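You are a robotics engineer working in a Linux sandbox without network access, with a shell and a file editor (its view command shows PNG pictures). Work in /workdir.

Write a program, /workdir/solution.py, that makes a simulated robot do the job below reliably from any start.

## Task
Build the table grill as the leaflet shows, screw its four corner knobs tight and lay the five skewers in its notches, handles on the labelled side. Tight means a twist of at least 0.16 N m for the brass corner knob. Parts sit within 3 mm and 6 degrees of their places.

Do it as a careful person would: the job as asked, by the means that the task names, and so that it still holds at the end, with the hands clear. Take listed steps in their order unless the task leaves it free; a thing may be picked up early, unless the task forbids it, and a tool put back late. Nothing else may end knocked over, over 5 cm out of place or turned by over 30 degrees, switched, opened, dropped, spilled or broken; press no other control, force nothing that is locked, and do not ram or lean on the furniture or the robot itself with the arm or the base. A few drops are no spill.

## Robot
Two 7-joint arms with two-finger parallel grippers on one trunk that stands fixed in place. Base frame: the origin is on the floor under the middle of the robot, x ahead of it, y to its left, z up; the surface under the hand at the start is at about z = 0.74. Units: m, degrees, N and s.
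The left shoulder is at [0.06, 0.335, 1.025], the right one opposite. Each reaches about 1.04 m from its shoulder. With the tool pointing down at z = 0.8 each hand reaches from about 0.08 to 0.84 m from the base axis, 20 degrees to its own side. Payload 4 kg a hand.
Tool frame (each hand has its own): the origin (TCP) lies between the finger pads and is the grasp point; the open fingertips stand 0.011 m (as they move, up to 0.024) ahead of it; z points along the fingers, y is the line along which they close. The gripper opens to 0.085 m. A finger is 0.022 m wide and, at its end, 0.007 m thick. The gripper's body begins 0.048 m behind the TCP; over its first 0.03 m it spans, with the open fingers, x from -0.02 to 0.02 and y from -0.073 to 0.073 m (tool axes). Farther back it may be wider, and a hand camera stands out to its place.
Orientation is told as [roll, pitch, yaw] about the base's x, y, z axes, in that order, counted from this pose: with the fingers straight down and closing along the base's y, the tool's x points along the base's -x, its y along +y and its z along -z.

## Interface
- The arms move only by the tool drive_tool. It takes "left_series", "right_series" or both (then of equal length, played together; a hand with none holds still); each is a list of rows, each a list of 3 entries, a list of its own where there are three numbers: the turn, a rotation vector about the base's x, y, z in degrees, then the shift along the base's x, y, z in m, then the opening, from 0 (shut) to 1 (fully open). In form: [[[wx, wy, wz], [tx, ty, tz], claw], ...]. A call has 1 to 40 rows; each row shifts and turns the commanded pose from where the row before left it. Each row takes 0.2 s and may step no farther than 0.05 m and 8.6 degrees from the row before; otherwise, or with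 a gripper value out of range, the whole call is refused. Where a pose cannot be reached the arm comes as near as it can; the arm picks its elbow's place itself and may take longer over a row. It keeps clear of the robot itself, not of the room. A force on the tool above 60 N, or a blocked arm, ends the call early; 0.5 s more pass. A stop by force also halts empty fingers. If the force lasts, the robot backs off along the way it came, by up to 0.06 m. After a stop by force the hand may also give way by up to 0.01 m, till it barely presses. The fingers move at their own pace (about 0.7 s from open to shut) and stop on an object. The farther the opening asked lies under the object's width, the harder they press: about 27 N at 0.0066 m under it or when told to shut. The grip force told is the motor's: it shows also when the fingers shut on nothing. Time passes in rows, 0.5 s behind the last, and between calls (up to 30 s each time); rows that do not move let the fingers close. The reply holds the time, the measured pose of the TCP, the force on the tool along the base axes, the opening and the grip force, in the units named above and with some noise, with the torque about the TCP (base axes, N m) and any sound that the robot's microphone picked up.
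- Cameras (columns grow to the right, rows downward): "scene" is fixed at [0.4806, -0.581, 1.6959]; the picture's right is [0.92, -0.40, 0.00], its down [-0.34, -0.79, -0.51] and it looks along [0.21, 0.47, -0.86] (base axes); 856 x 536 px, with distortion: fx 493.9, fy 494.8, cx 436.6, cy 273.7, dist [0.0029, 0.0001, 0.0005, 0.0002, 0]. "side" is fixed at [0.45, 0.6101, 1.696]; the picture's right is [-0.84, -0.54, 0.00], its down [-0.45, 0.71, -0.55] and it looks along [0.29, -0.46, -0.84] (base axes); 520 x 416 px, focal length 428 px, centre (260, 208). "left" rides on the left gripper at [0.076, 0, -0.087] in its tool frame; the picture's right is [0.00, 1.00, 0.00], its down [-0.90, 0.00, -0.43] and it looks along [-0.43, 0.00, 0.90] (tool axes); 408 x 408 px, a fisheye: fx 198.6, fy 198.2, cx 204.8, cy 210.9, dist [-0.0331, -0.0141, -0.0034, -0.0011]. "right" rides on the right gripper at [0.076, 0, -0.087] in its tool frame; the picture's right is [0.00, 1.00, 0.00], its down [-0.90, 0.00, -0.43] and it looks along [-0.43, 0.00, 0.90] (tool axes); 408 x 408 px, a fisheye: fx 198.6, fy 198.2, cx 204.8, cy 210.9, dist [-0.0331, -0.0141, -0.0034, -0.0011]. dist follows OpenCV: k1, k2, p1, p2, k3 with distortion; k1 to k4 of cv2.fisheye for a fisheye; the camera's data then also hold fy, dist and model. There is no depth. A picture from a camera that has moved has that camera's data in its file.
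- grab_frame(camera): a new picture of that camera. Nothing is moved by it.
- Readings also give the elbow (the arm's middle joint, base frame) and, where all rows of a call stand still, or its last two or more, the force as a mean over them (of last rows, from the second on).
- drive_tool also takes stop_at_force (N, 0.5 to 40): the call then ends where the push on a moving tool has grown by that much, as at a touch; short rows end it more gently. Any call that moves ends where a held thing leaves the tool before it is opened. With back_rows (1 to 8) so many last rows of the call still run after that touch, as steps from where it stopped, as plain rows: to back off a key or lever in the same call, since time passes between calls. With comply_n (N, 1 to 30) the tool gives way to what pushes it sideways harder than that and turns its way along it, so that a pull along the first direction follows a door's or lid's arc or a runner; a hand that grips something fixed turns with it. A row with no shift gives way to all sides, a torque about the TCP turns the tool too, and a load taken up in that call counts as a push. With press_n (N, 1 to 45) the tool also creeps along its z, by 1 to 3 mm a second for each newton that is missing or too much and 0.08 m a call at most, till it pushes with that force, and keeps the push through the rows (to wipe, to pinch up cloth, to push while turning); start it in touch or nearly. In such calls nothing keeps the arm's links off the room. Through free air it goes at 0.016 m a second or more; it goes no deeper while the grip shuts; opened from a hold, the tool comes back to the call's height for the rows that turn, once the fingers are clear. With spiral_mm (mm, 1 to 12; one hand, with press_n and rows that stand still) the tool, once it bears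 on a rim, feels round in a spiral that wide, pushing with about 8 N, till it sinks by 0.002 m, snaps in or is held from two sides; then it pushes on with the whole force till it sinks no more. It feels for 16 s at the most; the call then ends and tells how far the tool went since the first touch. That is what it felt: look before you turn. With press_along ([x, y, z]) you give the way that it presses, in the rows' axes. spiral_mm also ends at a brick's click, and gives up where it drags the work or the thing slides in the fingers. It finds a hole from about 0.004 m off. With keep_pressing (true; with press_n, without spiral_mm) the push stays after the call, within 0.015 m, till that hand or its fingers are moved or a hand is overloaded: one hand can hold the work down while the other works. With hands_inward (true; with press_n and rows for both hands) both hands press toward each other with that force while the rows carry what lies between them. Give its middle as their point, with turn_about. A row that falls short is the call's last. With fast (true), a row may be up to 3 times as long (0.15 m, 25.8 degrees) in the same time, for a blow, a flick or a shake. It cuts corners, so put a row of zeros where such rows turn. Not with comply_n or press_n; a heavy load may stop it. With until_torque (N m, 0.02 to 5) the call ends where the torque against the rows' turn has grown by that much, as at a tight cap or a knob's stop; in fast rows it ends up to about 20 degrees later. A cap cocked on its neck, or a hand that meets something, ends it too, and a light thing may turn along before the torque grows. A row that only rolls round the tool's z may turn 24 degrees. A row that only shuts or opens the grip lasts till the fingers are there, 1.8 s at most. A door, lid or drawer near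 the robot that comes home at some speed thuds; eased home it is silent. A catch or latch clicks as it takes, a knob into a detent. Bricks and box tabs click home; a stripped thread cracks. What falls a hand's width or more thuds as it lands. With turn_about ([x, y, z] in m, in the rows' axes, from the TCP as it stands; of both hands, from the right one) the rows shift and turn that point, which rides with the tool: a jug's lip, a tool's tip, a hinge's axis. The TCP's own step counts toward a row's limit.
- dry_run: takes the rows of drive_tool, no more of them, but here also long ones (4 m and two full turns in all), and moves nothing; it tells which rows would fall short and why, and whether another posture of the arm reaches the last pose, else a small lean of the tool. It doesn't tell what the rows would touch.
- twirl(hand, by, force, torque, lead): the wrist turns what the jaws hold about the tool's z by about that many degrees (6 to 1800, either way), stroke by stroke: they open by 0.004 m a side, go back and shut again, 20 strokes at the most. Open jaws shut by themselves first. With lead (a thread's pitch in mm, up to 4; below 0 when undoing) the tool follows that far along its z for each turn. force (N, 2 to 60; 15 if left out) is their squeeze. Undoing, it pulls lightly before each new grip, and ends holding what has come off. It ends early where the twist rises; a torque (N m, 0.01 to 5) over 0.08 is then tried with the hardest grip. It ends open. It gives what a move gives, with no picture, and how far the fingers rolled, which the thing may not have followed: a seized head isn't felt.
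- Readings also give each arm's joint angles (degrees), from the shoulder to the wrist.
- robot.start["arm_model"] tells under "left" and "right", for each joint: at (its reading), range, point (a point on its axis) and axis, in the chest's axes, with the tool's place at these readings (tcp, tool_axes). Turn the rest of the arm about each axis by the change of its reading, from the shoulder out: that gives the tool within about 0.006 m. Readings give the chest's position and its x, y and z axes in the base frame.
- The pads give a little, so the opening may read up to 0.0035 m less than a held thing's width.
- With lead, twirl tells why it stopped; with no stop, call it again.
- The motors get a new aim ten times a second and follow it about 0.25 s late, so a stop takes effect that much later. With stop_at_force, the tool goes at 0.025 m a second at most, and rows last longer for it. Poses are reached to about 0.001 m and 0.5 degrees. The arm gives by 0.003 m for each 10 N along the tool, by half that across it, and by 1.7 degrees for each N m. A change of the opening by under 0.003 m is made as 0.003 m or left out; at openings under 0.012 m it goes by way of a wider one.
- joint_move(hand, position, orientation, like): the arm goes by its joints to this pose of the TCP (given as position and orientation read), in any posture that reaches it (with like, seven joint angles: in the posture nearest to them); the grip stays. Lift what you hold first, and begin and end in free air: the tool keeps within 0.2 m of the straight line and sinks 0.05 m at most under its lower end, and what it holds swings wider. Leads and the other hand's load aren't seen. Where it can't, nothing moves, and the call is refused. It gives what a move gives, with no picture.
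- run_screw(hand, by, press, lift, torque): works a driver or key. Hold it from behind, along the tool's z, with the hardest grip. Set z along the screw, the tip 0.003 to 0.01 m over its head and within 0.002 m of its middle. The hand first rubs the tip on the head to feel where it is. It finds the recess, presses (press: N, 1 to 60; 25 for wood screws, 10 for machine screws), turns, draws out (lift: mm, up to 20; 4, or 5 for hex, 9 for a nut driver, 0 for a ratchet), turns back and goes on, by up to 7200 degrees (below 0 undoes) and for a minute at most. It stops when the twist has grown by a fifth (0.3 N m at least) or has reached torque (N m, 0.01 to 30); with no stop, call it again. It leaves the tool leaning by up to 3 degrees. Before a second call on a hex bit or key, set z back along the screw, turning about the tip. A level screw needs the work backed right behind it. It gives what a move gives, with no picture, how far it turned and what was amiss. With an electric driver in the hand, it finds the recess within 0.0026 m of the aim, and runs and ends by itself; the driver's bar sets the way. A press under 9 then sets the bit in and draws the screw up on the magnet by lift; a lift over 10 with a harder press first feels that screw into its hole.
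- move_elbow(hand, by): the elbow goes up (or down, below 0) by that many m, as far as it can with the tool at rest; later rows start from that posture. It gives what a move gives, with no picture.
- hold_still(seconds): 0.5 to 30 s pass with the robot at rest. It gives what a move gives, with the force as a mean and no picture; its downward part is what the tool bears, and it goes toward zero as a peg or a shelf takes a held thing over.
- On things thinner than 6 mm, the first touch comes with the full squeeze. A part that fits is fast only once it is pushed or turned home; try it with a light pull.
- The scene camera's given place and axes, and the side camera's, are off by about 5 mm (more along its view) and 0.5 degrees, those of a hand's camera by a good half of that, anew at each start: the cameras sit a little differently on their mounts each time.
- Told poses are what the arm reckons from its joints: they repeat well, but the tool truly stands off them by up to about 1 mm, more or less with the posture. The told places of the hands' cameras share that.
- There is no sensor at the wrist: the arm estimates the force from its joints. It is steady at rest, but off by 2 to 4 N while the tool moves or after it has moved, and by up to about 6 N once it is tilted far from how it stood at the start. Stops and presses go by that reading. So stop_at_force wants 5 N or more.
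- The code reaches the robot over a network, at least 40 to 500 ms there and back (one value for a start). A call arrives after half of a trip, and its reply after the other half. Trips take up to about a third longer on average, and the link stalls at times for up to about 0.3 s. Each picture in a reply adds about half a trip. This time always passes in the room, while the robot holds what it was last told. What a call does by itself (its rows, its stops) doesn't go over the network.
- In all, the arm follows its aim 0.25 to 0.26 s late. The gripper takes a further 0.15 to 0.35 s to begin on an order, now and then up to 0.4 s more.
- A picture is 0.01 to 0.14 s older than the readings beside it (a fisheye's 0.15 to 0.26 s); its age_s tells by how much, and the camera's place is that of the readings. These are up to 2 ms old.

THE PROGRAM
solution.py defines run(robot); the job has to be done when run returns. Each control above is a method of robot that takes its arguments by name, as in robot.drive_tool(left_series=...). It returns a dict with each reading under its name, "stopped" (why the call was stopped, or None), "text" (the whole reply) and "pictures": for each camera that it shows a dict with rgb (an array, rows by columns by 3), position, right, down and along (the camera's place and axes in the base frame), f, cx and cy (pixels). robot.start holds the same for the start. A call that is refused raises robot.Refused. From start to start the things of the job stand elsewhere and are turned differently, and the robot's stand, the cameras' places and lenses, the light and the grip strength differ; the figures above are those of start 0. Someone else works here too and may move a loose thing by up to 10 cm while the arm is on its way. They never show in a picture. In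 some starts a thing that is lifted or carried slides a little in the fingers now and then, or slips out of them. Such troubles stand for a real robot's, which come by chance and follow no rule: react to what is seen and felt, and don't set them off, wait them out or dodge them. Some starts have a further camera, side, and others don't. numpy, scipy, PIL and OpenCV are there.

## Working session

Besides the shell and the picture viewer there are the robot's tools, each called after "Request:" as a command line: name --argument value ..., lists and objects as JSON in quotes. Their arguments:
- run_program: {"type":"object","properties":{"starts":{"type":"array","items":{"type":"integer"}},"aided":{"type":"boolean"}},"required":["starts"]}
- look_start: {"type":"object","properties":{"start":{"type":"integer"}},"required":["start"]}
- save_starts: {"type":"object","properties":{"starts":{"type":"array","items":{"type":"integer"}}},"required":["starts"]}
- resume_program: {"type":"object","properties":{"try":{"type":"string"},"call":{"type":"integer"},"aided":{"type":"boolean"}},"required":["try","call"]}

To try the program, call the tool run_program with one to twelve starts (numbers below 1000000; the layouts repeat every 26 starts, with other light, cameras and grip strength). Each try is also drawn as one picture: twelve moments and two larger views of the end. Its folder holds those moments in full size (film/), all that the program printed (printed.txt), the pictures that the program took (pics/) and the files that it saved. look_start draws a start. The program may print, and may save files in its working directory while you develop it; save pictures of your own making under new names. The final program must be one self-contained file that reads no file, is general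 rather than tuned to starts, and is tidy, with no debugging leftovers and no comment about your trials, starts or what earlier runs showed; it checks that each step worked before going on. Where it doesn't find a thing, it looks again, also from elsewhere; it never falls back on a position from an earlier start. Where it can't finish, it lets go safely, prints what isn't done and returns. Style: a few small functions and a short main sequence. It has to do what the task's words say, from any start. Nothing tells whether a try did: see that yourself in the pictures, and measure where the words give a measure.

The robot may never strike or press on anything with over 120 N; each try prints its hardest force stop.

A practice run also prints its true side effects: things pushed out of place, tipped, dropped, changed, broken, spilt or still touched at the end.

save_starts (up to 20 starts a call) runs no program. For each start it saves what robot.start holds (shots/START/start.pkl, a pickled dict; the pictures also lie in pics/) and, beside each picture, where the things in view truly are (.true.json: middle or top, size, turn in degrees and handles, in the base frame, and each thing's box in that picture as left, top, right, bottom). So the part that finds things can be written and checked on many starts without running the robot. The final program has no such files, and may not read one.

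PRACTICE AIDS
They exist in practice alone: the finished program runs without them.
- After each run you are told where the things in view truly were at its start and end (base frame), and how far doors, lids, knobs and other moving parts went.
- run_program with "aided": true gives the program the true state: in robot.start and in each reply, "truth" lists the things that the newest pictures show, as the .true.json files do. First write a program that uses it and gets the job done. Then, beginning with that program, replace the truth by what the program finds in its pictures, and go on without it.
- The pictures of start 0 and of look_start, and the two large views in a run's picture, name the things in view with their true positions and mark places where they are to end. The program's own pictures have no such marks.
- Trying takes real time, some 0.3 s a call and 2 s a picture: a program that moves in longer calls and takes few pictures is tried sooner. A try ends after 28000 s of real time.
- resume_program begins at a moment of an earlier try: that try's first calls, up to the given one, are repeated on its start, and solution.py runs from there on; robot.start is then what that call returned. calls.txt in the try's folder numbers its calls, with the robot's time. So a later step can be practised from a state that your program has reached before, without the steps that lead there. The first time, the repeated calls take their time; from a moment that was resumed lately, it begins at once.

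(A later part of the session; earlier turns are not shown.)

View /workdir/tmp/leaf.png

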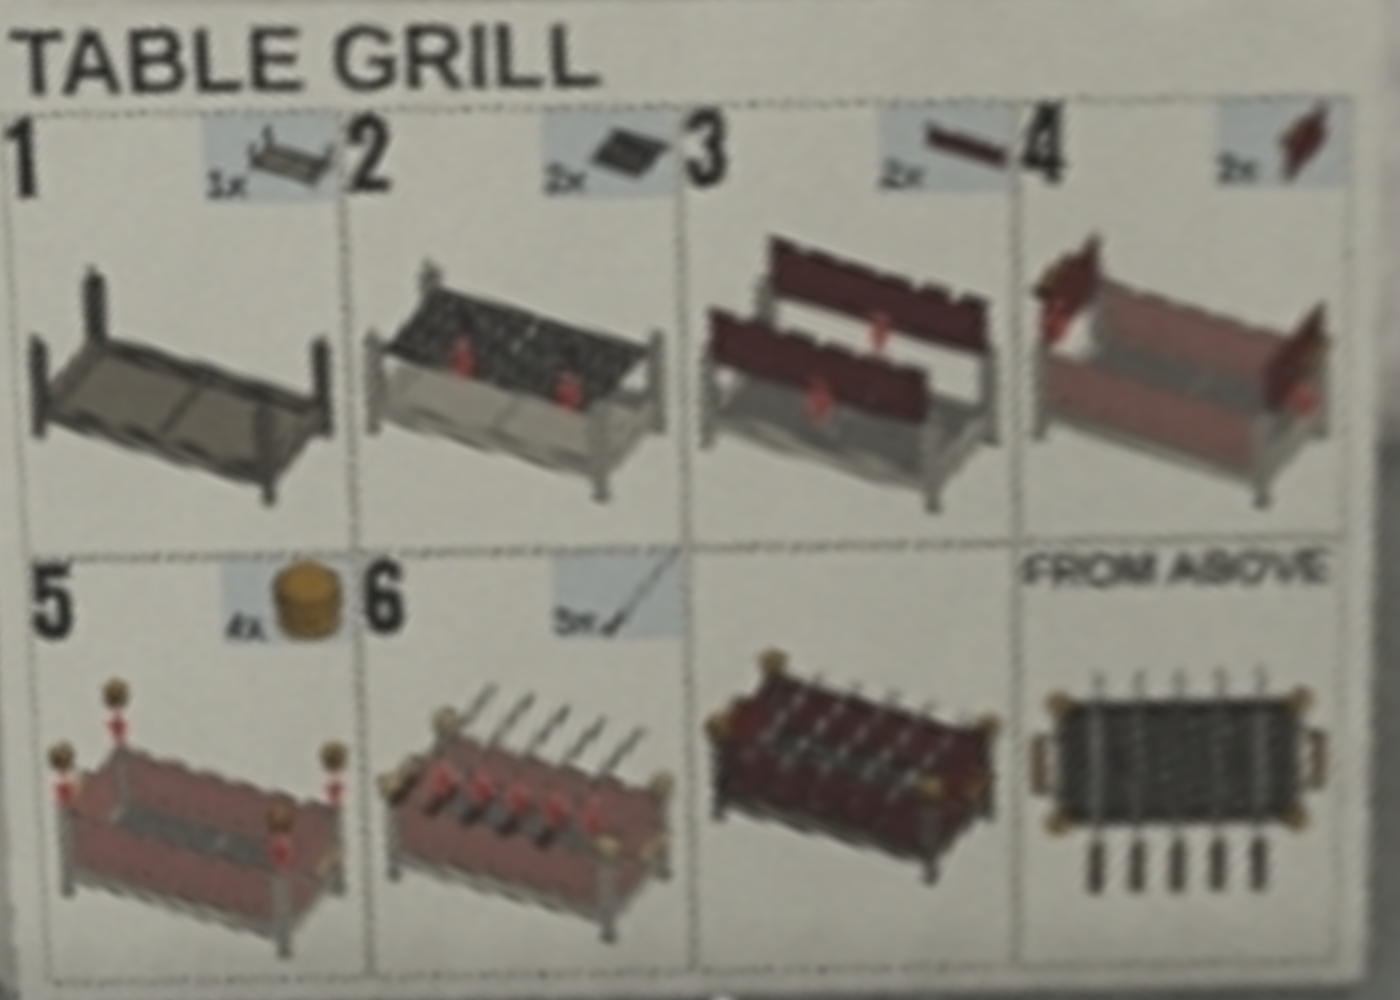

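View /workdir/runs/003_start16/pics/000_scene.png

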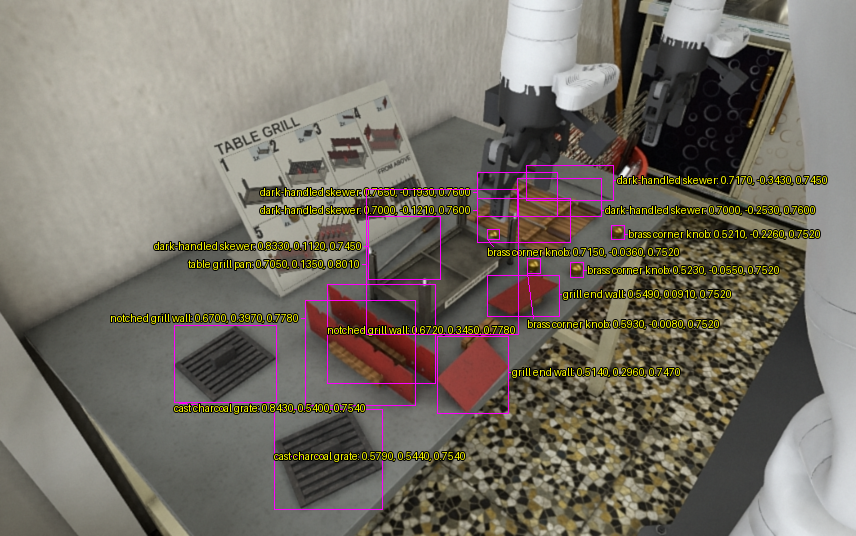

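```bash
cd /workdir; mkdir -p dev; cat > dev/base.py <<'E'
import numpy as np, cv2, pickle, time
from scipy.spatial.transform import Rotation as Rot
R0 = np.diag([-1.0, 1.0, -1.0])
def rot(axis, deg):
    a = np.array({'x':(1,0,0),'y':(0,1,0),'z':(0,0,1)}[axis] if isinstance(axis,str) else axis, float)
    return Rot.from_rotvec(a/np.linalg.norm(a)*np.radians(deg)).as_matrix()
def ori(rpy):
    return Rot.from_euler('xyz', rpy, degrees=True).as_matrix() @ R0
def down(yaw=0, pitch=0, roll=0):
    return rot('z',yaw)@rot('y',pitch)@rot('x',roll)@R0
class Bot:
    def __init__(s, robot):
        s.r=robot; s.s=robot.start; s.claw={'left':1.0,'right':1.0}; s.n=0; s.shots=[]
    def take(s, rep):
        s.s={**s.s, **rep}
        return rep
    def pose(s,h):
        return np.array(s.s[h+'_position']), ori(s.s[h+'_orientation'])
    def rows(s,h,p,R,claw,step,turn):
        p0,R0_=s.pose(h)
        p=p0 if p is None else np.array(p,float)
        R=R0_ if R is None else R
        w=Rot.from_matrix(R@R0_.T).as_rotvec(degrees=True); d=p-p0
        n=int(max(1,np.ceil(np.linalg.norm(d)/step),np.ceil(np.linalg.norm(w)/turn)))
        return [[list(map(float,w/n)),list(map(float,d/n)),claw] for _ in range(n)]
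    def go(s,h,p=None,R=None,claw=None,step=0.04,turn=8,**kw):
        if claw is not None: s.claw[h]=claw
        rows=s.rows(h,p,R,s.claw[h],step,turn)
        for i in range(0,len(rows),40):
            rep=s.take(s.r.drive_tool(**{h+'_series':rows[i:i+40]},**kw))
            if rep['stopped']: print('STOP',rep['stopped']); break
        if p is not None:
            e=np.linalg.norm(s.pose(h)[0]-p)
            if e>0.002: print('short',h,p,s.pose(h)[0])
        return rep
    def shot(s,cam,tag=''):
        rep=s.take(s.r.grab_frame(camera=cam))
        pic=rep['pictures'][cam]
        s.shots.append((tag,cam,pic,{k:v for k,v in s.s.items() if k not in('pictures','arm_model')}))
        pickle.dump(s.shots[-1],open('shot_%03d_%s.pkl'%(len(s.shots),tag),'wb'))
        return pic
    def view(s,h,cam_pos,target,yaw,tag):
        cam_pos=np.array(cam_pos,float); a=np.array(target)-cam_pos; a/=np.linalg.norm(a)
        r=rot('z',yaw)@np.array([0,1.,0]); r-=a*(a@r); r/=np.linalg.norm(r); d=np.cross(a,r)
        Ct=np.array([[0,1,0],[-0.9025,0,-0.4307],[-0.4307,0,0.9025]]).T
        R=np.array([r,d,a]).T@Ct.T
        s.go(h,cam_pos-R@np.array([0.076,0,-0.087]),R)
        return s.shot(h,tag)
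E
cat > dev/e1.py <<'E'
def run(robot):
    b=Bot(robot)
    t=time.time()
    rep=b.go('right',[0.45,-0.45,1.05],down(0))
    print(rep['text']); print(list(rep), list(rep['pictures']), time.time()-t)
    print([m for m in dir(robot) if not m.startswith('_')])
    b.go('left',[0.7,0.035,1.05],down(0)); b.shot('left','pan_hi')
    b.go('left',[0.7,0.035,0.93],down(0)); b.shot('left','pan_mid')
    b.go('left',[0.72,0.035,0.90],down(0,20)); b.shot('left','pan_mid2')
    b.go('left',[0.643,0.162,0.93],down(0))
    b.go('left',[0.643,0.162,0.885],down(0)); b.shot('left','postA')
    b.go('left',[0.70,0.162,0.885],down(0)); b.shot('left','postA2')
    b.go('left',[0.767,0.162,0.885],down(0)); b.shot('left','postB')
    b.go('left',[0.767,0.11,0.885],down(0)); b.shot('left','postB2')
    b.go('left',[0.767,-0.04,0.885],down(0)); b.shot('left','postC2')
    b.go('left',[0.767,-0.092,0.885],down(0)); b.shot('left','postC')
    b.go('left',[0.643,-0.092,0.885],down(0)); b.shot('left','postD')
    b.go('left',[0.56,-0.045,0.885],down(0)); b.shot('left','end1')
    b.go('left',[0.56,0.115,0.885],down(0)); b.shot('left','end2')
    b.go('left',[0.50,0.115,0.86],down(0,-30)); b.shot('left','end3')
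    b.go('left',[0.6,0.3,0.93],down(0))
    b.go('left',[0.67,0.27,0.86],down(-90)); b.shot('left','wall')
    b.go('left',[0.67,0.34,0.85],down(-90,-30)); b.shot('left','wall2')
    b.go('left',[0.55,0.47,0.87],down(-30)); 
    b.go('left',[0.57,0.47,0.81],down(0)); b.shot('left','grate')
    b.go('left',[0.57,0.47,0.81],down(-80)); b.shot('left','grate2')
    b.go('left',[0.6,0.3,1.0],down(0))
    b.go('left',[0.85,0.1,0.98],down(0,-35)); b.shot('left','leaf')
    b.go('left',[0.85,-0.05,0.98],down(0,-35)); b.shot('left','leaf2')
    b.go('left',[0.5,0.4,1.05],down(0))
    b.go('right',[0.7,-0.25,0.9],down(0)); b.shot('right','skew')
    b.go('right',[0.62,-0.2,0.82],down(0)); b.shot('right','skew2')
    b.go('right',[0.53,-0.345,0.80],down(0)); b.shot('right','knob')
    b.go('right',[0.50,-0.345,0.79],down(0,-30)); b.shot('right','knob2')
    b.shot('scene','scene')
    print(time.time()-t)
E
cat dev/base.py dev/e1.py > solution.py
```

```text
(no output)
```

Request:
run_program --starts '[9]' --aided true

```text
start 9: the program ran to its end; ended at 76 s after 53 calls; force stops 0; side effects: none; picture: runs/004_start9/film.png
truly, at the start (base frame, m): notched grill wall middle [0.67, 0.245, 0.778], turned 0.0 degrees; grill end wall middle [0.541, 0.115, 0.778], turned -90.0 degrees; cast charcoal grate middle [0.549, 0.471, 0.754], turned -169.0 degrees; notched grill wall middle [0.67, 0.297, 0.778], turned 0.0 degrees; grill end wall middle [0.541, -0.045, 0.778], turned -90.0 degrees; cast charcoal grate middle [0.845, 0.469, 0.754], turned 131.0 degrees; dark-handled skewer middle [0.7, -0.177, 0.76], turned -90.0 degrees; dark-handled skewer middle [0.7, -0.221, 0.76], turned -90.0 degrees; dark-handled skewer middle [0.754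, -0.134, 0.745], turned -90.0 degrees; dark-handled skewer middle [0.779, -0.301, 0.761], turned -74.0 degrees; dark-handled skewer middle [0.705, -0.433, 0.745], turned -65.0 degrees; brass corner knob middle [0.601, 0.13, 0.752], turned 168.0 degrees; brass corner knob middle [0.509, -0.202, 0.752], turned 27.0 degrees; brass corner knob middle [0.523, -0.345, 0.752], turned -53.0 degrees; brass corner knob middle [0.538, -0.42, 0.752], turned -179.0 degrees; table grill pan middle [0.705, 0.035, 0.801], turned -90.0 degrees
truly, at the end (base frame, m): notched grill wall middle [0.67, 0.245, 0.778], turned 0.0 degrees; grill end wall middle [0.541, 0.115, 0.778], turned -90.0 degrees; cast charcoal grate middle [0.549, 0.471, 0.754], turned -169.0 degrees; notched grill wall middle [0.67, 0.297, 0.778], turned 0.0 degrees; grill end wall middle [0.541, -0.045, 0.778], turned -90.0 degrees; cast charcoal grate middle [0.845, 0.469, 0.754], turned 131.0 degrees; dark-handled skewer middle [0.7, -0.177, 0.76], turned -90.0 degrees; dark-handled skewer middle [0.7, -0.221, 0.76], turned -90.0 degrees; dark-handled skewer middle [0.754, -0.134, 0.745], turned -90.0 degrees; dark-handled skewer middle [0.779, -0.301, 0.761], turned -74.0 degrees; dark-handled skewer middle [0.705, -0.433, 0.745], turned -65.0 degrees; brass corner knob middle [0.601, 0.13, 0.752], turned 168.0 degrees; brass corner knob middle [0.509, -0.202, 0.752], turned 27.0 degrees; brass corner knob middle [0.523, -0.345, 0.752], turned -53.0 degrees; brass corner knob middle [0.538, -0.42, 0.752], turned -179.0 degrees; table grill pan middle [0.705, 0.035, 0.801], turned -90.0 degrees
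time: 2.1
left_position: [0.4223, 0.1812, 1.1117]
left_orientation: [0.0, 0.1, -0.1]
left_force: [-0.5, 0.6, 0.6]
left_ft_torque: [-0.16, 0.02, 0.03]
left_finger_gap: 0.0851
left_grip_force: 0.0
left_joint angles: [0.6, 12.6, -27.8, 81.7, 5.8, 87.2, 151.9]
left_elbow: [0.1491, 0.3351, 1.4358]
right_position: [0.4498, -0.4501, 1.0507]
right_orientation: [0.2, -0.2, 0.0]
right_force: [0.7, 1.7, -0.1]
right_ft_torque: [-0.32, 0.16, 0.0]
right_finger_gap: 0.0851
right_grip_force: 0.1
right_joint angles: [-59.4, 24.7, -62.4, 88.1, 21.9, 80.4, 175.6]
right_elbow: [0.1392, -0.482, 1.4089]
right joints allow a turn about the tool's z of: [360.0, -40.0]
chest position: [-0.0001, -0.0, 1.0247]
chest axes: [[1.0, 0.0, 0.0], [0.0, 1.0, 0.0], [0.0, 0.0, 1.0]]
['stopped', 'text', 'time', 'left_position', 'left_orientation', 'left_force', 'left_ft_torque', 'left_finger_gap', 'left_grip_force', 'left_joint angles', 'left_elbow', 'right_position', 'right_orientation', 'right_force', 'right_ft_torque', 'right_finger_gap', 'right_grip_force', 'right_joint angles', 'right_elbow', "right joints allow a turn about the tool's z of", 'chest position', 'chest axes', 'truth', 'pictures'] [] 1.8683459758758545
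['Refused', 'start']
short left [0.7, 0.035, 1.05] [0.6497 0.0608 1.0608]
short left [0.72, 0.035, 0.9] [0.6992 0.0361 0.9302]
short left [0.767, 0.162, 0.885] [0.7569 0.1626 0.8853]
short left [0.767, 0.11, 0.885] [0.7569 0.1545 0.8846]
short left [0.767, -0.04, 0.885] [0.7557 0.1444 0.8844]
short left [0.767, -0.092, 0.885] [0.7552 0.1357 0.8846]
short left [0.643, -0.092, 0.885] [ 0.6408 -0.0907  0.8843]
short left [0.56, -0.045, 0.885] [ 0.5619 -0.0465  0.8848]
short left [0.67, 0.27, 0.86] [0.6338 0.287  0.895 ]
short left [0.67, 0.34, 0.85] [0.6337 0.2872 0.8951]
short left [0.85, -0.05, 0.98] [ 0.848  -0.0247  0.9788]
90.20822548866272
```

```bash
cd /workdir; ls runs/004_start9 runs/004_start9/*/ | head -120; cat runs/004_start9/calls.txt | cut -c1-400
```

```text
runs/004_start9:
calls.txt
film
film.png
pics
printed.txt
shot_001_pan_hi.pkl
shot_002_pan_mid.pkl
shot_003_pan_mid2.pkl
shot_004_postA.pkl
shot_005_postA2.pkl
shot_006_postB.pkl
shot_007_postB2.pkl
shot_008_postC2.pkl
shot_009_postC.pkl
shot_010_postD.pkl
shot_011_end1.pkl
shot_012_end2.pkl
shot_013_end3.pkl
shot_014_wall.pkl
shot_015_wall2.pkl
shot_016_grate.pkl
shot_017_grate2.pkl
shot_018_leaf.pkl
shot_019_leaf2.pkl
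shot_020_skew.pkl
shot_021_skew2.pkl
shot_022_knob.pkl
shot_023_knob2.pkl
shot_024_scene.pkl
solution.py

runs/004_start9/film/:
00_0s.png
01_5s.png
02_18s.png
03_24s.png
04_30s.png
05_41s.png
06_47s.png
07_58s.png
08_64s.png
09_69s.png
10_76s.png
11_76s.png

runs/004_start9/pics/:
000_left.json
000_left.png
000_right.json
000_right.png
000_scene.json
000_scene.png
000_side.json
000_side.png
003_left.json
003_left.png
006_left.json
006_left.png
008_left.json
008_left.png
012_left.json
012_left.png
014_left.json
014_left.png
017_left.json
017_left.png
019_left.json
019_left.png
021_left.json
021_left.png
024_left.json
024_left.png
026_left.json
026_left.png
029_left.json
029_left.png
031_left.json
031_left.png
034_left.json
034_left.png
038_left.json
038_left.png
040_left.json
040_left.png
044_left.json
044_left.png
046_left.json
046_left.png
050_left.json
050_left.png
053_left.json
053_left.png
057_right.json
057_right.png
060_right.json
060_right.png
062_right.json
062_right.png
065_right.json
065_right.png
066_scene.json
066_scene.png
1 2.1 s drive_tool
2 4.9 s drive_tool
3 5.3 s grab_frame
4 7.5 s drive_tool
5 7.9 s grab_frame
6 9.2 s drive_tool
7 9.6 s grab_frame
8 12.0 s drive_tool
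9 13.3 s drive_tool
10 13.7 s grab_frame
11 15.2 s drive_tool
12 15.6 s grab_frame
13 17.7 s drive_tool
14 18.1 s grab_frame
15 19.7 s drive_tool
16 20.1 s grab_frame
17 21.6 s drive_tool
18 22.0 s grab_frame
19 23.6 s drive_tool
20 24.0 s grab_frame
21 27.3 s drive_tool
22 27.7 s grab_frame
23 29.9 s drive_tool
24 30.3 s grab_frame
25 32.4 s drive_tool
26 32.9 s grab_frame
27 35.1 s drive_tool
28 35.5 s grab_frame
29 38.3 s drive_tool
30 41.1 s drive_tool
31 41.5 s grab_frame
32 42.8 s drive_tool
33 43.2 s grab_frame
34 45.6 s drive_tool
35 47.2 s drive_tool
36 47.7 s grab_frame
37 50.0 s drive_tool
38 50.4 s grab_frame
39 52.9 s drive_tool
40 55.5 s drive_tool
41 55.9 s grab_frame
42 58.1 s drive_tool
43 58.5 s grab_frame
44 63.7 s drive_tool
45 66.4 s drive_tool
46 66.8 s grab_frame
47 68.7 s drive_tool
48 69.1 s grab_frame
49 71.2 s drive_tool
50 71.6 s grab_frame
51 74.7 s drive_tool
52 75.1 s grab_frame
53 75.7 s grab_frame
```

View /workdir/runs/004_start9/film.png

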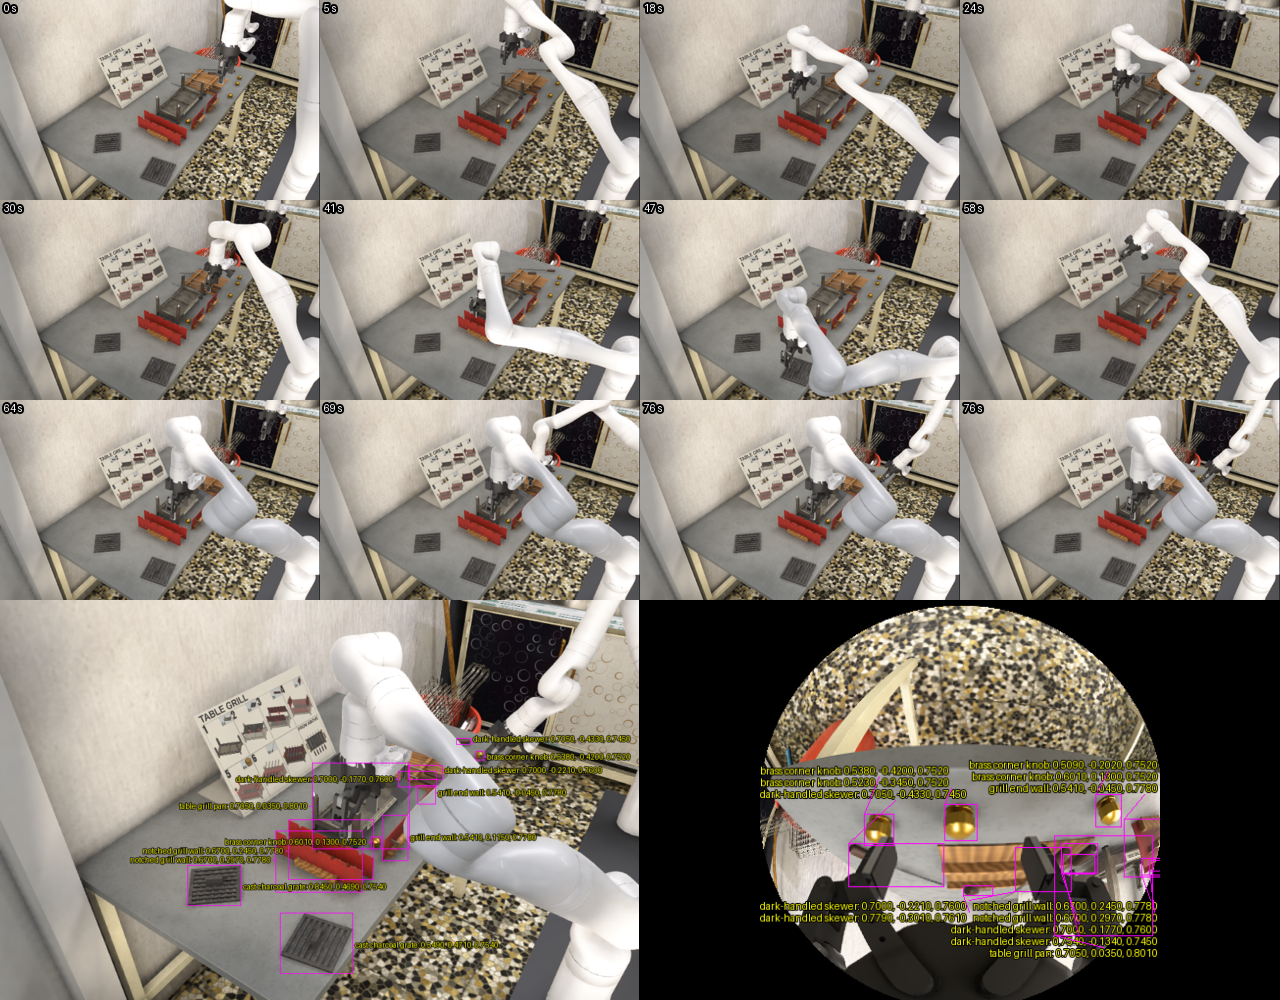

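```bash
cd /workdir; cat > dev/vw.py <<'E'
import pickle, glob, sys, numpy as np, cv2
def load(run, n):
    return pickle.load(open(glob.glob(f'/workdir/runs/{run:03d}*/shot_{n:03d}_*.pkl')[0],'rb'))
def project(pic, P):
    P=np.asarray(P,float); M=np.array([pic['right'],pic['down'],pic['along']],float)
    q=(P-pic['position'])@M.T
    r=np.hypot(q[...,0],q[...,1])+1e-12
    d=pic.get('dist',[0,0,0,0,0]); fy=pic.get('fy',pic['f'])
    if pic.get('model')=='fisheye':
        t=np.arctan2(r,q[...,2]); t2=t*t
        s=t*(1+t2*(d[0]+t2*(d[1]+t2*(d[2]+t2*d[3]))))/r
        x,y=q[...,0]*s,q[...,1]*s
    else:
        x,y=q[...,0]/q[...,2],q[...,1]/q[...,2]; r2=x*x+y*y
        k=1+r2*(d[0]+r2*(d[1]+r2*d[4]))
        x,y=x*k+2*d[2]*x*y+d[3]*(r2+2*x*x), y*k+d[2]*(r2+2*y*y)+2*d[3]*x*y
    return np.stack([pic['cx']+pic['f']*x,pic['cy']+fy*y],-1)
def plane(pic, c, u, v, w, h, res, grid=None):
    """resample on plane through c, image right=u, image down=v"""
    a=(np.arange(int(w/res))-(int(w/res)-1)/2)*res; b=(np.arange(int(h/res))-(int(h/res)-1)/2)*res
    P=np.array(c)+a[None,:,None]*np.array(u,float)+b[:,None,None]*np.array(v,float)
    m=project(pic,P).astype(np.float32)
    im=cv2.remap(np.ascontiguousarray(pic['rgb'][:,:,::-1]),m[...,0],m[...,1],cv2.INTER_CUBIC)
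    if grid:
        for k in range(-50,51):
            x=int(round(k*grid/res+(im.shape[1]-1)/2)); y=int(round(k*grid/res+(im.shape[0]-1)/2))
            col=(0,255,0) if k==0 else (255,255,0)
            for l in range(-50,51):
                yy=int(round(l*grid/res+(im.shape[0]-1)/2))
                cv2.circle(im,(x,yy),1,(0,255,0) if (k==0 or l==0) else (255,255,0),-1)
    return im
def top(pic,c,w,h,res,grid=None):
    return plane(pic,c,(0,-1,0),(-1,0,0),w,h,res,grid)
def tile(ims,cols):
    H=max(i.shape[0] for i in ims); W=max(i.shape[1] for i in ims)
    ims=[cv2.copyMakeBorder(i,0,H-i.shape[0],0,W-i.shape[1],0) for i in ims]
    while len(ims)%cols: ims.append(np.zeros((H,W,3),np.uint8))
    return np.vstack([np.hstack(ims[i:i+cols]) for i in range(0,len(ims),cols)])
def raw(run,ns,scale=2,cols=2,out='/workdir/tmp/v.png'):
    ims=[]
    for n in ns:
        tag,cam,pic,st=load(run,n)
        im=cv2.resize(np.ascontiguousarray(pic['rgb'][:,:,::-1]),None,fx=scale,fy=scale,interpolation=cv2.INTER_CUBIC)
        cv2.putText(im,f'{n} {tag}',(5,20),0,0.7,(0,255,255),2); ims.append(im)
    cv2.imwrite(out,tile(ims,cols))
if __name__=='__main__':
    raw(int(sys.argv[1]),[int(a) for a in sys.argv[2].split(',')],float(sys.argv[3]) if len(sys.argv)>3 else 2,int(sys.argv[4]) if len(sys.argv)>4 else 2, sys.argv[5] if len(sys.argv)>5 else '/workdir/tmp/v.png')
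E
python3 dev/vw.py 4 2,4,6,10 2 2 tmp/v.png;  python3 dev/vw.py 4 11,13,14,16,18,21 1.6 3 tmp/v2.png
```

```text
(no output)
```

View /workdir/tmp/v.png

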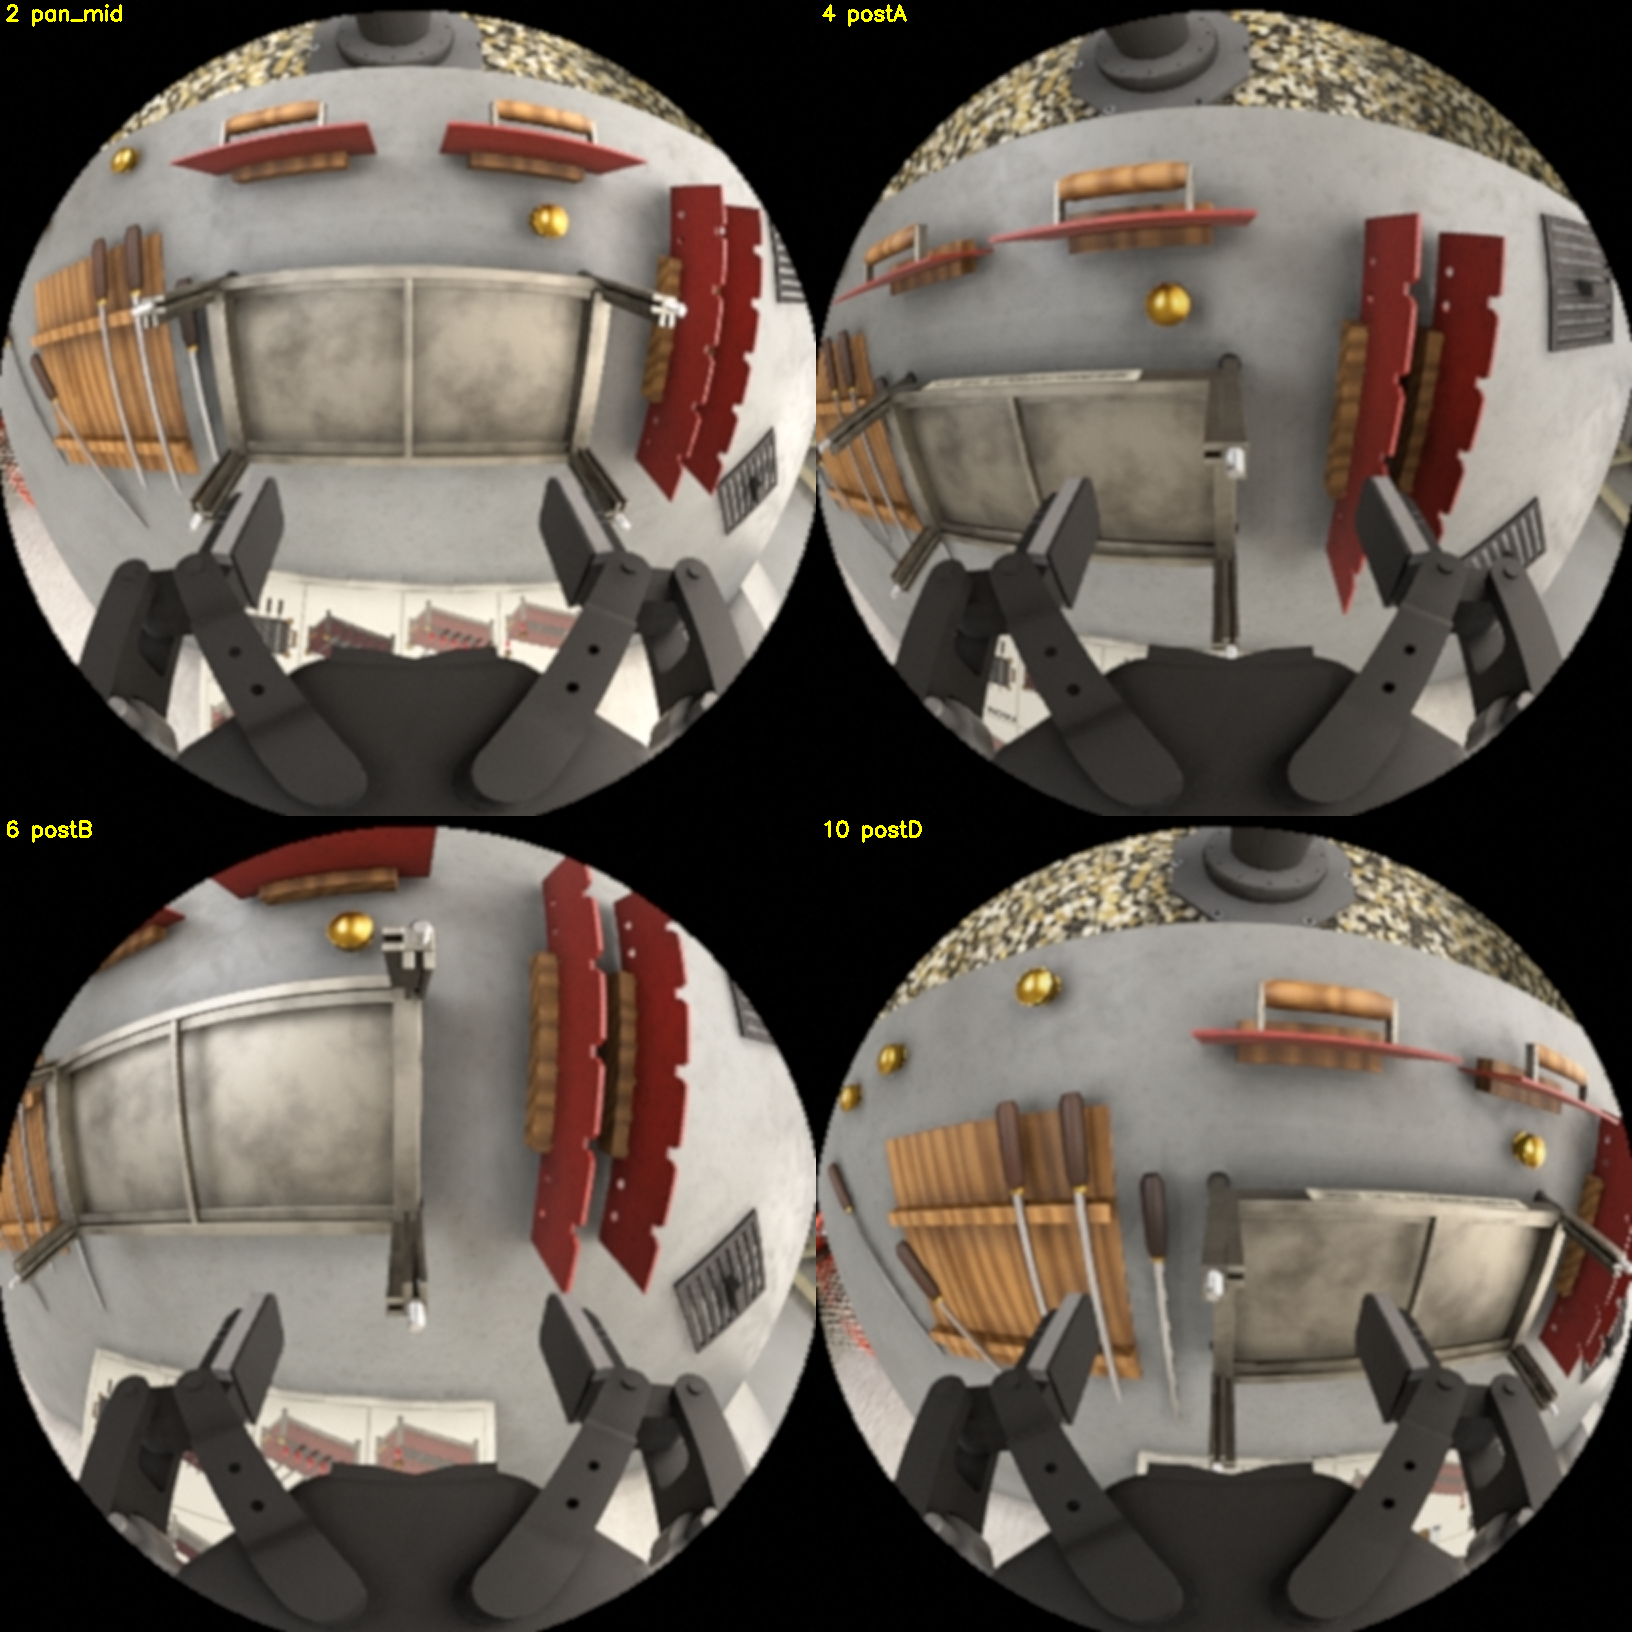

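View /workdir/tmp/v2.png

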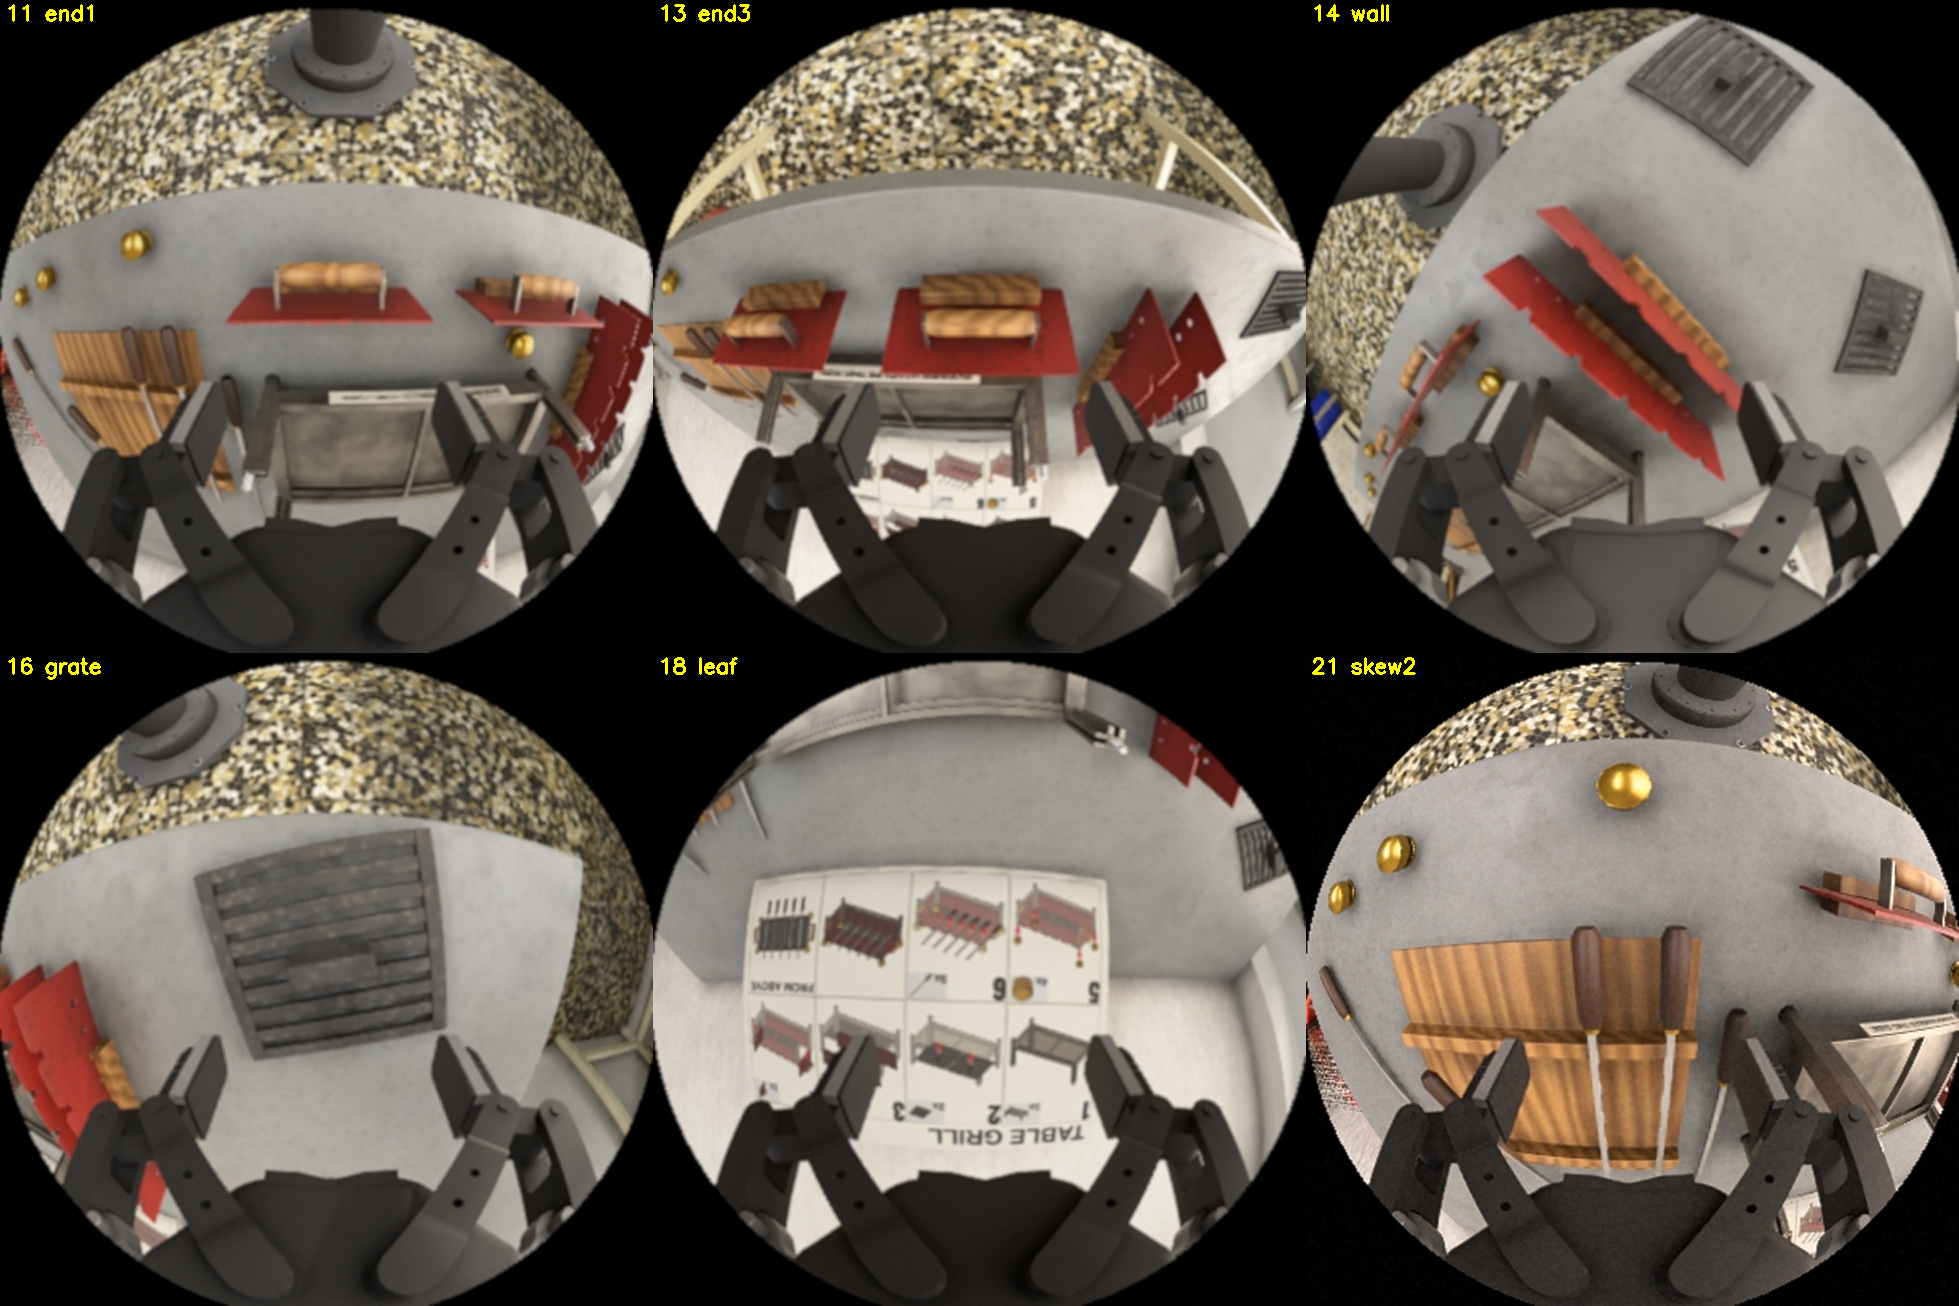

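```bash
cd /workdir; cat > dev/e2.py <<'E'
def run(robot):
    b=Bot(robot)
    b.go('left',[0.45,0.45,1.05],down(0))
    b.go('right',[0.6,-0.1,1.0],down(0),claw=0)
    D=np.array([0.643,-0.092,0])
    def over(h,c,z,yaw,tag,pitch=0):
        R=down(yaw,pitch); p=np.array([c[0],c[1],z])-R@np.array([0.076,0,-0.087])
        b.go(h,p,R,step=0.02); b.shot(h,tag)
    over('right',D,1.0,25,'D100')
    over('right',D,0.92,25,'D92')
    over('right',D,0.90,25,'D90')
    over('right',D+[-0.02,-0.01,0],0.90,25,'D90b')
    over('right',D+[0.025,0.02,0],0.90,25,'D90c')
    over('right',D+[0.02,0.05,0],0.90,0,'D90d')
    over('right',D+[0.0,0.127,0],0.90,0,'mid')
    over('right',D+[0.0,0.127,0],1.0,0,'mid2')
    over('right',D+[0.062,0.0,0],1.0,-90,'end')
    over('right',D+[0.062,0.06,0],0.93,-90,'end2')
    over('right',D+[0.062,0.06,0],1.0,-90,'end3')
    b.go('right',[0.55,-0.3,1.0],down(0))
    b.go('right',[0.55,-0.27,0.85],down(0,-50))
    b.go('right',[0.58,-0.27,0.785],down(0,-50),step=0.02); b.shot('right','lowview')
    b.go('right',[0.55,-0.3,1.0],down(0))
    b.go('right',[0.6,-0.42,0.85],down(0))
    b.go('right',[0.60,-0.42,0.77],down(0),step=0.02); b.shot('right','knobtop')
    b.go('right',[0.68,-0.46,0.80],down(0),step=0.02); b.shot('right','skewer')
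    b.go('right',[0.55,-0.3,1.0],down(0),claw=1)
    b.go('right',[0.523,-0.345,0.80],down(0),claw=0.5)
    b.go('right',[0.523,-0.345,0.762],down(0),step=0.02); b.shot('right','kn')
    rep=b.go('right',claw=0); print(rep['text']); b.shot('right','kn2')
    b.go('right',[0.55,-0.1,1.0],down(0)); b.shot('right','kn3')
    R=rot('x',90)@down(0)
    b.go('right',[0.55,0.0,1.05],R);
    b.go('left',claw=0)
    b.go('left',[0.55,0.25,1.05],down(90))
    for i,(cp,yaw) in enumerate((([0.55,0.07,1.08],90),)):
        pass
    b.shot('left','kn4')
    print(robot.dry_run(left_series=[[[0,0,0],[0.4,0,0],0]])['text'])
    b.go('left',[0.45,0.45,1.05],down(0))
    b.go('left',[0.56,0.47,0.85],down(10))
    b.go('left',[0.63,0.485,0.785],down(10),step=0.02); b.shot('left','gr')
    b.go('left',[0.56,0.47,0.85],down(10))
    b.go('left',[0.56,0.47,0.82],down(10,-45))
    b.go('left',[0.56,0.47,0.795],down(10,-45)); b.shot('left','gr2')
    b.go('left',[0.56,0.47,0.85],down(10))
    b.go('left',[0.56,0.47,0.85],down(100))
    b.go('left',[0.56,0.47,0.795],down(100)); b.shot('left','gr3')
    b.go('left',[0.67,0.47,0.9],down(180))
    b.go('left',[0.67,0.40,0.9],down(270))
    b.go('left',[0.67,0.35,0.78],down(270),step=0.02); b.shot('left','w1')
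    b.go('left',[0.67,0.34,0.78],down(270,-40),step=0.02); b.shot('left','w2')
    b.go('left',[0.67,0.38,0.78],down(270,-40),step=0.02); b.shot('left','w3')
    b.go('left',[0.60,0.34,0.78],down(270,-40),step=0.02); rep=b.shot('left','w4')
    print(b.s['text'])
E
cat dev/base.py dev/e2.py > solution.py
```

```text
(no output)
```

Request:
run_program --starts '[9]' --aided true

```text
start 9: the program ran to its end; ended at 116 s after 69 calls; force stops 0; side effects: mg knob2 is still touched; picture: runs/005_start9/film.png
truly, at the start (base frame, m): notched grill wall middle [0.67, 0.245, 0.778], turned 0.0 degrees; grill end wall middle [0.541, 0.115, 0.778], turned -90.0 degrees; cast charcoal grate middle [0.549, 0.471, 0.754], turned -169.0 degrees; notched grill wall middle [0.67, 0.297, 0.778], turned 0.0 degrees; grill end wall middle [0.541, -0.045, 0.778], turned -90.0 degrees; cast charcoal grate middle [0.845, 0.469, 0.754], turned 131.0 degrees; dark-handled skewer middle [0.7, -0.177, 0.76], turned -90.0 degrees; dark-handled skewer middle [0.7, -0.221, 0.76], turned -90.0 degrees; dark-handled skewer middle [0.754, -0.134, 0.745], turned -90.0 degrees; dark-handled skewer middle [0.779, -0.301, 0.761], turned -74.0 degrees; dark-handled skewer middle [0.705, -0.433, 0.745], turned -65.0 degrees; brass corner knob middle [0.601, 0.13, 0.752], turned 168.0 degrees; brass corner knob middle [0.509, -0.202, 0.752], turned 27.0 degrees; brass corner knob middle [0.523, -0.345, 0.752], turned -53.0 degrees; brass corner knob middle [0.538, -0.42, 0.752], turned -179.0 degrees; table grill pan middle [0.705, 0.035, 0.801], turned -90.0 degrees
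truly, at the end (base frame, m): notched grill wall middle [0.67, 0.245, 0.778], turned 0.0 degrees; grill end wall middle [0.541, 0.115, 0.778], turned -90.0 degrees; cast charcoal grate middle [0.549, 0.471, 0.754], turned -169.0 degrees; notched grill wall middle [0.67, 0.297, 0.778], turned 0.0 degrees; grill end wall middle [0.541, -0.045, 0.778], turned -90.0 degrees; cast charcoal grate middle [0.845, 0.469, 0.754], turned 131.0 degrees; dark-handled skewer middle [0.7, -0.177, 0.76], turned -90.0 degrees; dark-handled skewer middle [0.7, -0.221, 0.76], turned -90.0 degrees; dark-handled skewer middle [0.754, -0.134, 0.745], turned -90.0 degrees; dark-handled skewer middle [0.779, -0.301, 0.761], turned -74.0 degrees; dark-handled skewer middle [0.705, -0.433, 0.745], turned -65.0 degrees; brass corner knob middle [0.601, 0.13, 0.752], turned 168.0 degrees; brass corner knob middle [0.509, -0.202, 0.752], turned 27.0 degrees; brass corner knob middle [0.55, 0.013, 1.05], turned 0.0 degrees; brass corner knob middle [0.538, -0.42, 0.752], turned -179.0 degrees; table grill pan middle [0.705, 0.035, 0.801], turned -90.0 degrees
short right [ 0.73687939 -0.03988101  0.813     ] [ 0.7288 -0.0445  0.8126]
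short right [ 0.739 -0.042  0.813] [ 0.7328 -0.0434  0.8128]
short right [0.719 0.035 0.813] [ 0.7271 -0.0249  0.8125]
short right [0.719 0.035 0.913] [ 0.7254 -0.0205  0.8208]
time: 62.5
left_position: [0.4499, 0.4503, 1.0509]
left_orientation: [0.0, 0.1, -0.1]
left_force: [-0.5, 0.6, 0.8]
left_mean force: [-0.51, 0.58, 0.92]
left_ft_torque: [-0.2, -0.2, 0.16]
left_finger_gap: 0.0851
left_grip_force: 0.0
left_joint angles: [-58.9, 24.8, -62.1, 87.9, 22.1, 80.7, 175.5]
left_elbow: [0.1408, 0.481, 1.4089]
right_position: [0.5229, -0.3454, 0.7641]
right_orientation: [0.0, -0.3, 0.1]
right_force: [-1.9, 2.0, 7.3]
right_mean force: [-1.62, 2.03, 6.1]
right_ft_torque: [-0.43, -0.18, 0.06]
right_finger_gap: 0.0234
right_grip_force: 35.3
right_joint angles: [-40.8, 72.2, -75.7, 101.6, 74.9, 72.9, 123.8]
right_elbow: [0.3551, -0.5979, 1.159]
right joints allow a turn about the tool's z of: [360.0, -50.0]
chest position: [-0.0002, 0.0001, 1.0247]
chest axes: [[1.0, 0.0, 0.0001], [0.0, 1.0, -0.0001], [-0.0001, 0.0001, 1.0]]
short right [0.55, -0.1, 1.0] [ 0.5497 -0.1003  0.9973]
left hand would fall short: row 1 (row 1: joint 4, 6 at its end (1 is at the shoulder); short by 0.239 m and 0.0 degrees; no clear posture reaches the last pose from here)
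taken
```

```bash
cd /workdir; ls runs/005_start9/*.pkl | xargs -n1 basename | tr '\n' ' '; python3 dev/vw.py 5 3,4,5,6 2 2 tmp/v.png; cat > tmp/a.py <<'E'
import sys; sys.path.insert(0,'dev')
from vw import *
ims=[]
for n in (2,3,4,5,6,1):
    tag,cam,pic,st=load(5,n)
    print(n,pic['position'])
    ims.append(top(pic,(0.645,-0.090,0.852),0.04,0.04,0.00008,0.005))
cv2.imwrite('tmp/v2.png',tile(ims,3))
E
python3 tmp/a.py
```

```text
shot_001_D100.pkl shot_002_D92.pkl shot_003_D90.pkl shot_004_D90b.pkl shot_005_D90c.pkl shot_006_D90d.pkl shot_007_mid.pkl shot_008_mid2.pkl shot_009_end.pkl shot_010_end2.pkl shot_011_end3.pkl shot_012_lowview.pkl shot_013_knobtop.pkl shot_014_skewer.pkl shot_015_kn.pkl shot_016_kn2.pkl shot_017_kn3.pkl shot_018_kn4.pkl shot_019_gr.pkl shot_020_gr2.pkl shot_021_gr3.pkl shot_022_w1.pkl shot_023_w2.pkl shot_024_w3.pkl shot_025_w4.pkl 2 [ 0.6423 -0.0925  0.9192]
3 [ 0.6426 -0.0921  0.8998]
4 [ 0.6222 -0.1022  0.8993]
5 [ 0.6585 -0.0777  0.8984]
6 [ 0.6564 -0.0566  0.8987]
1 [ 0.642  -0.0937  0.9995]
```

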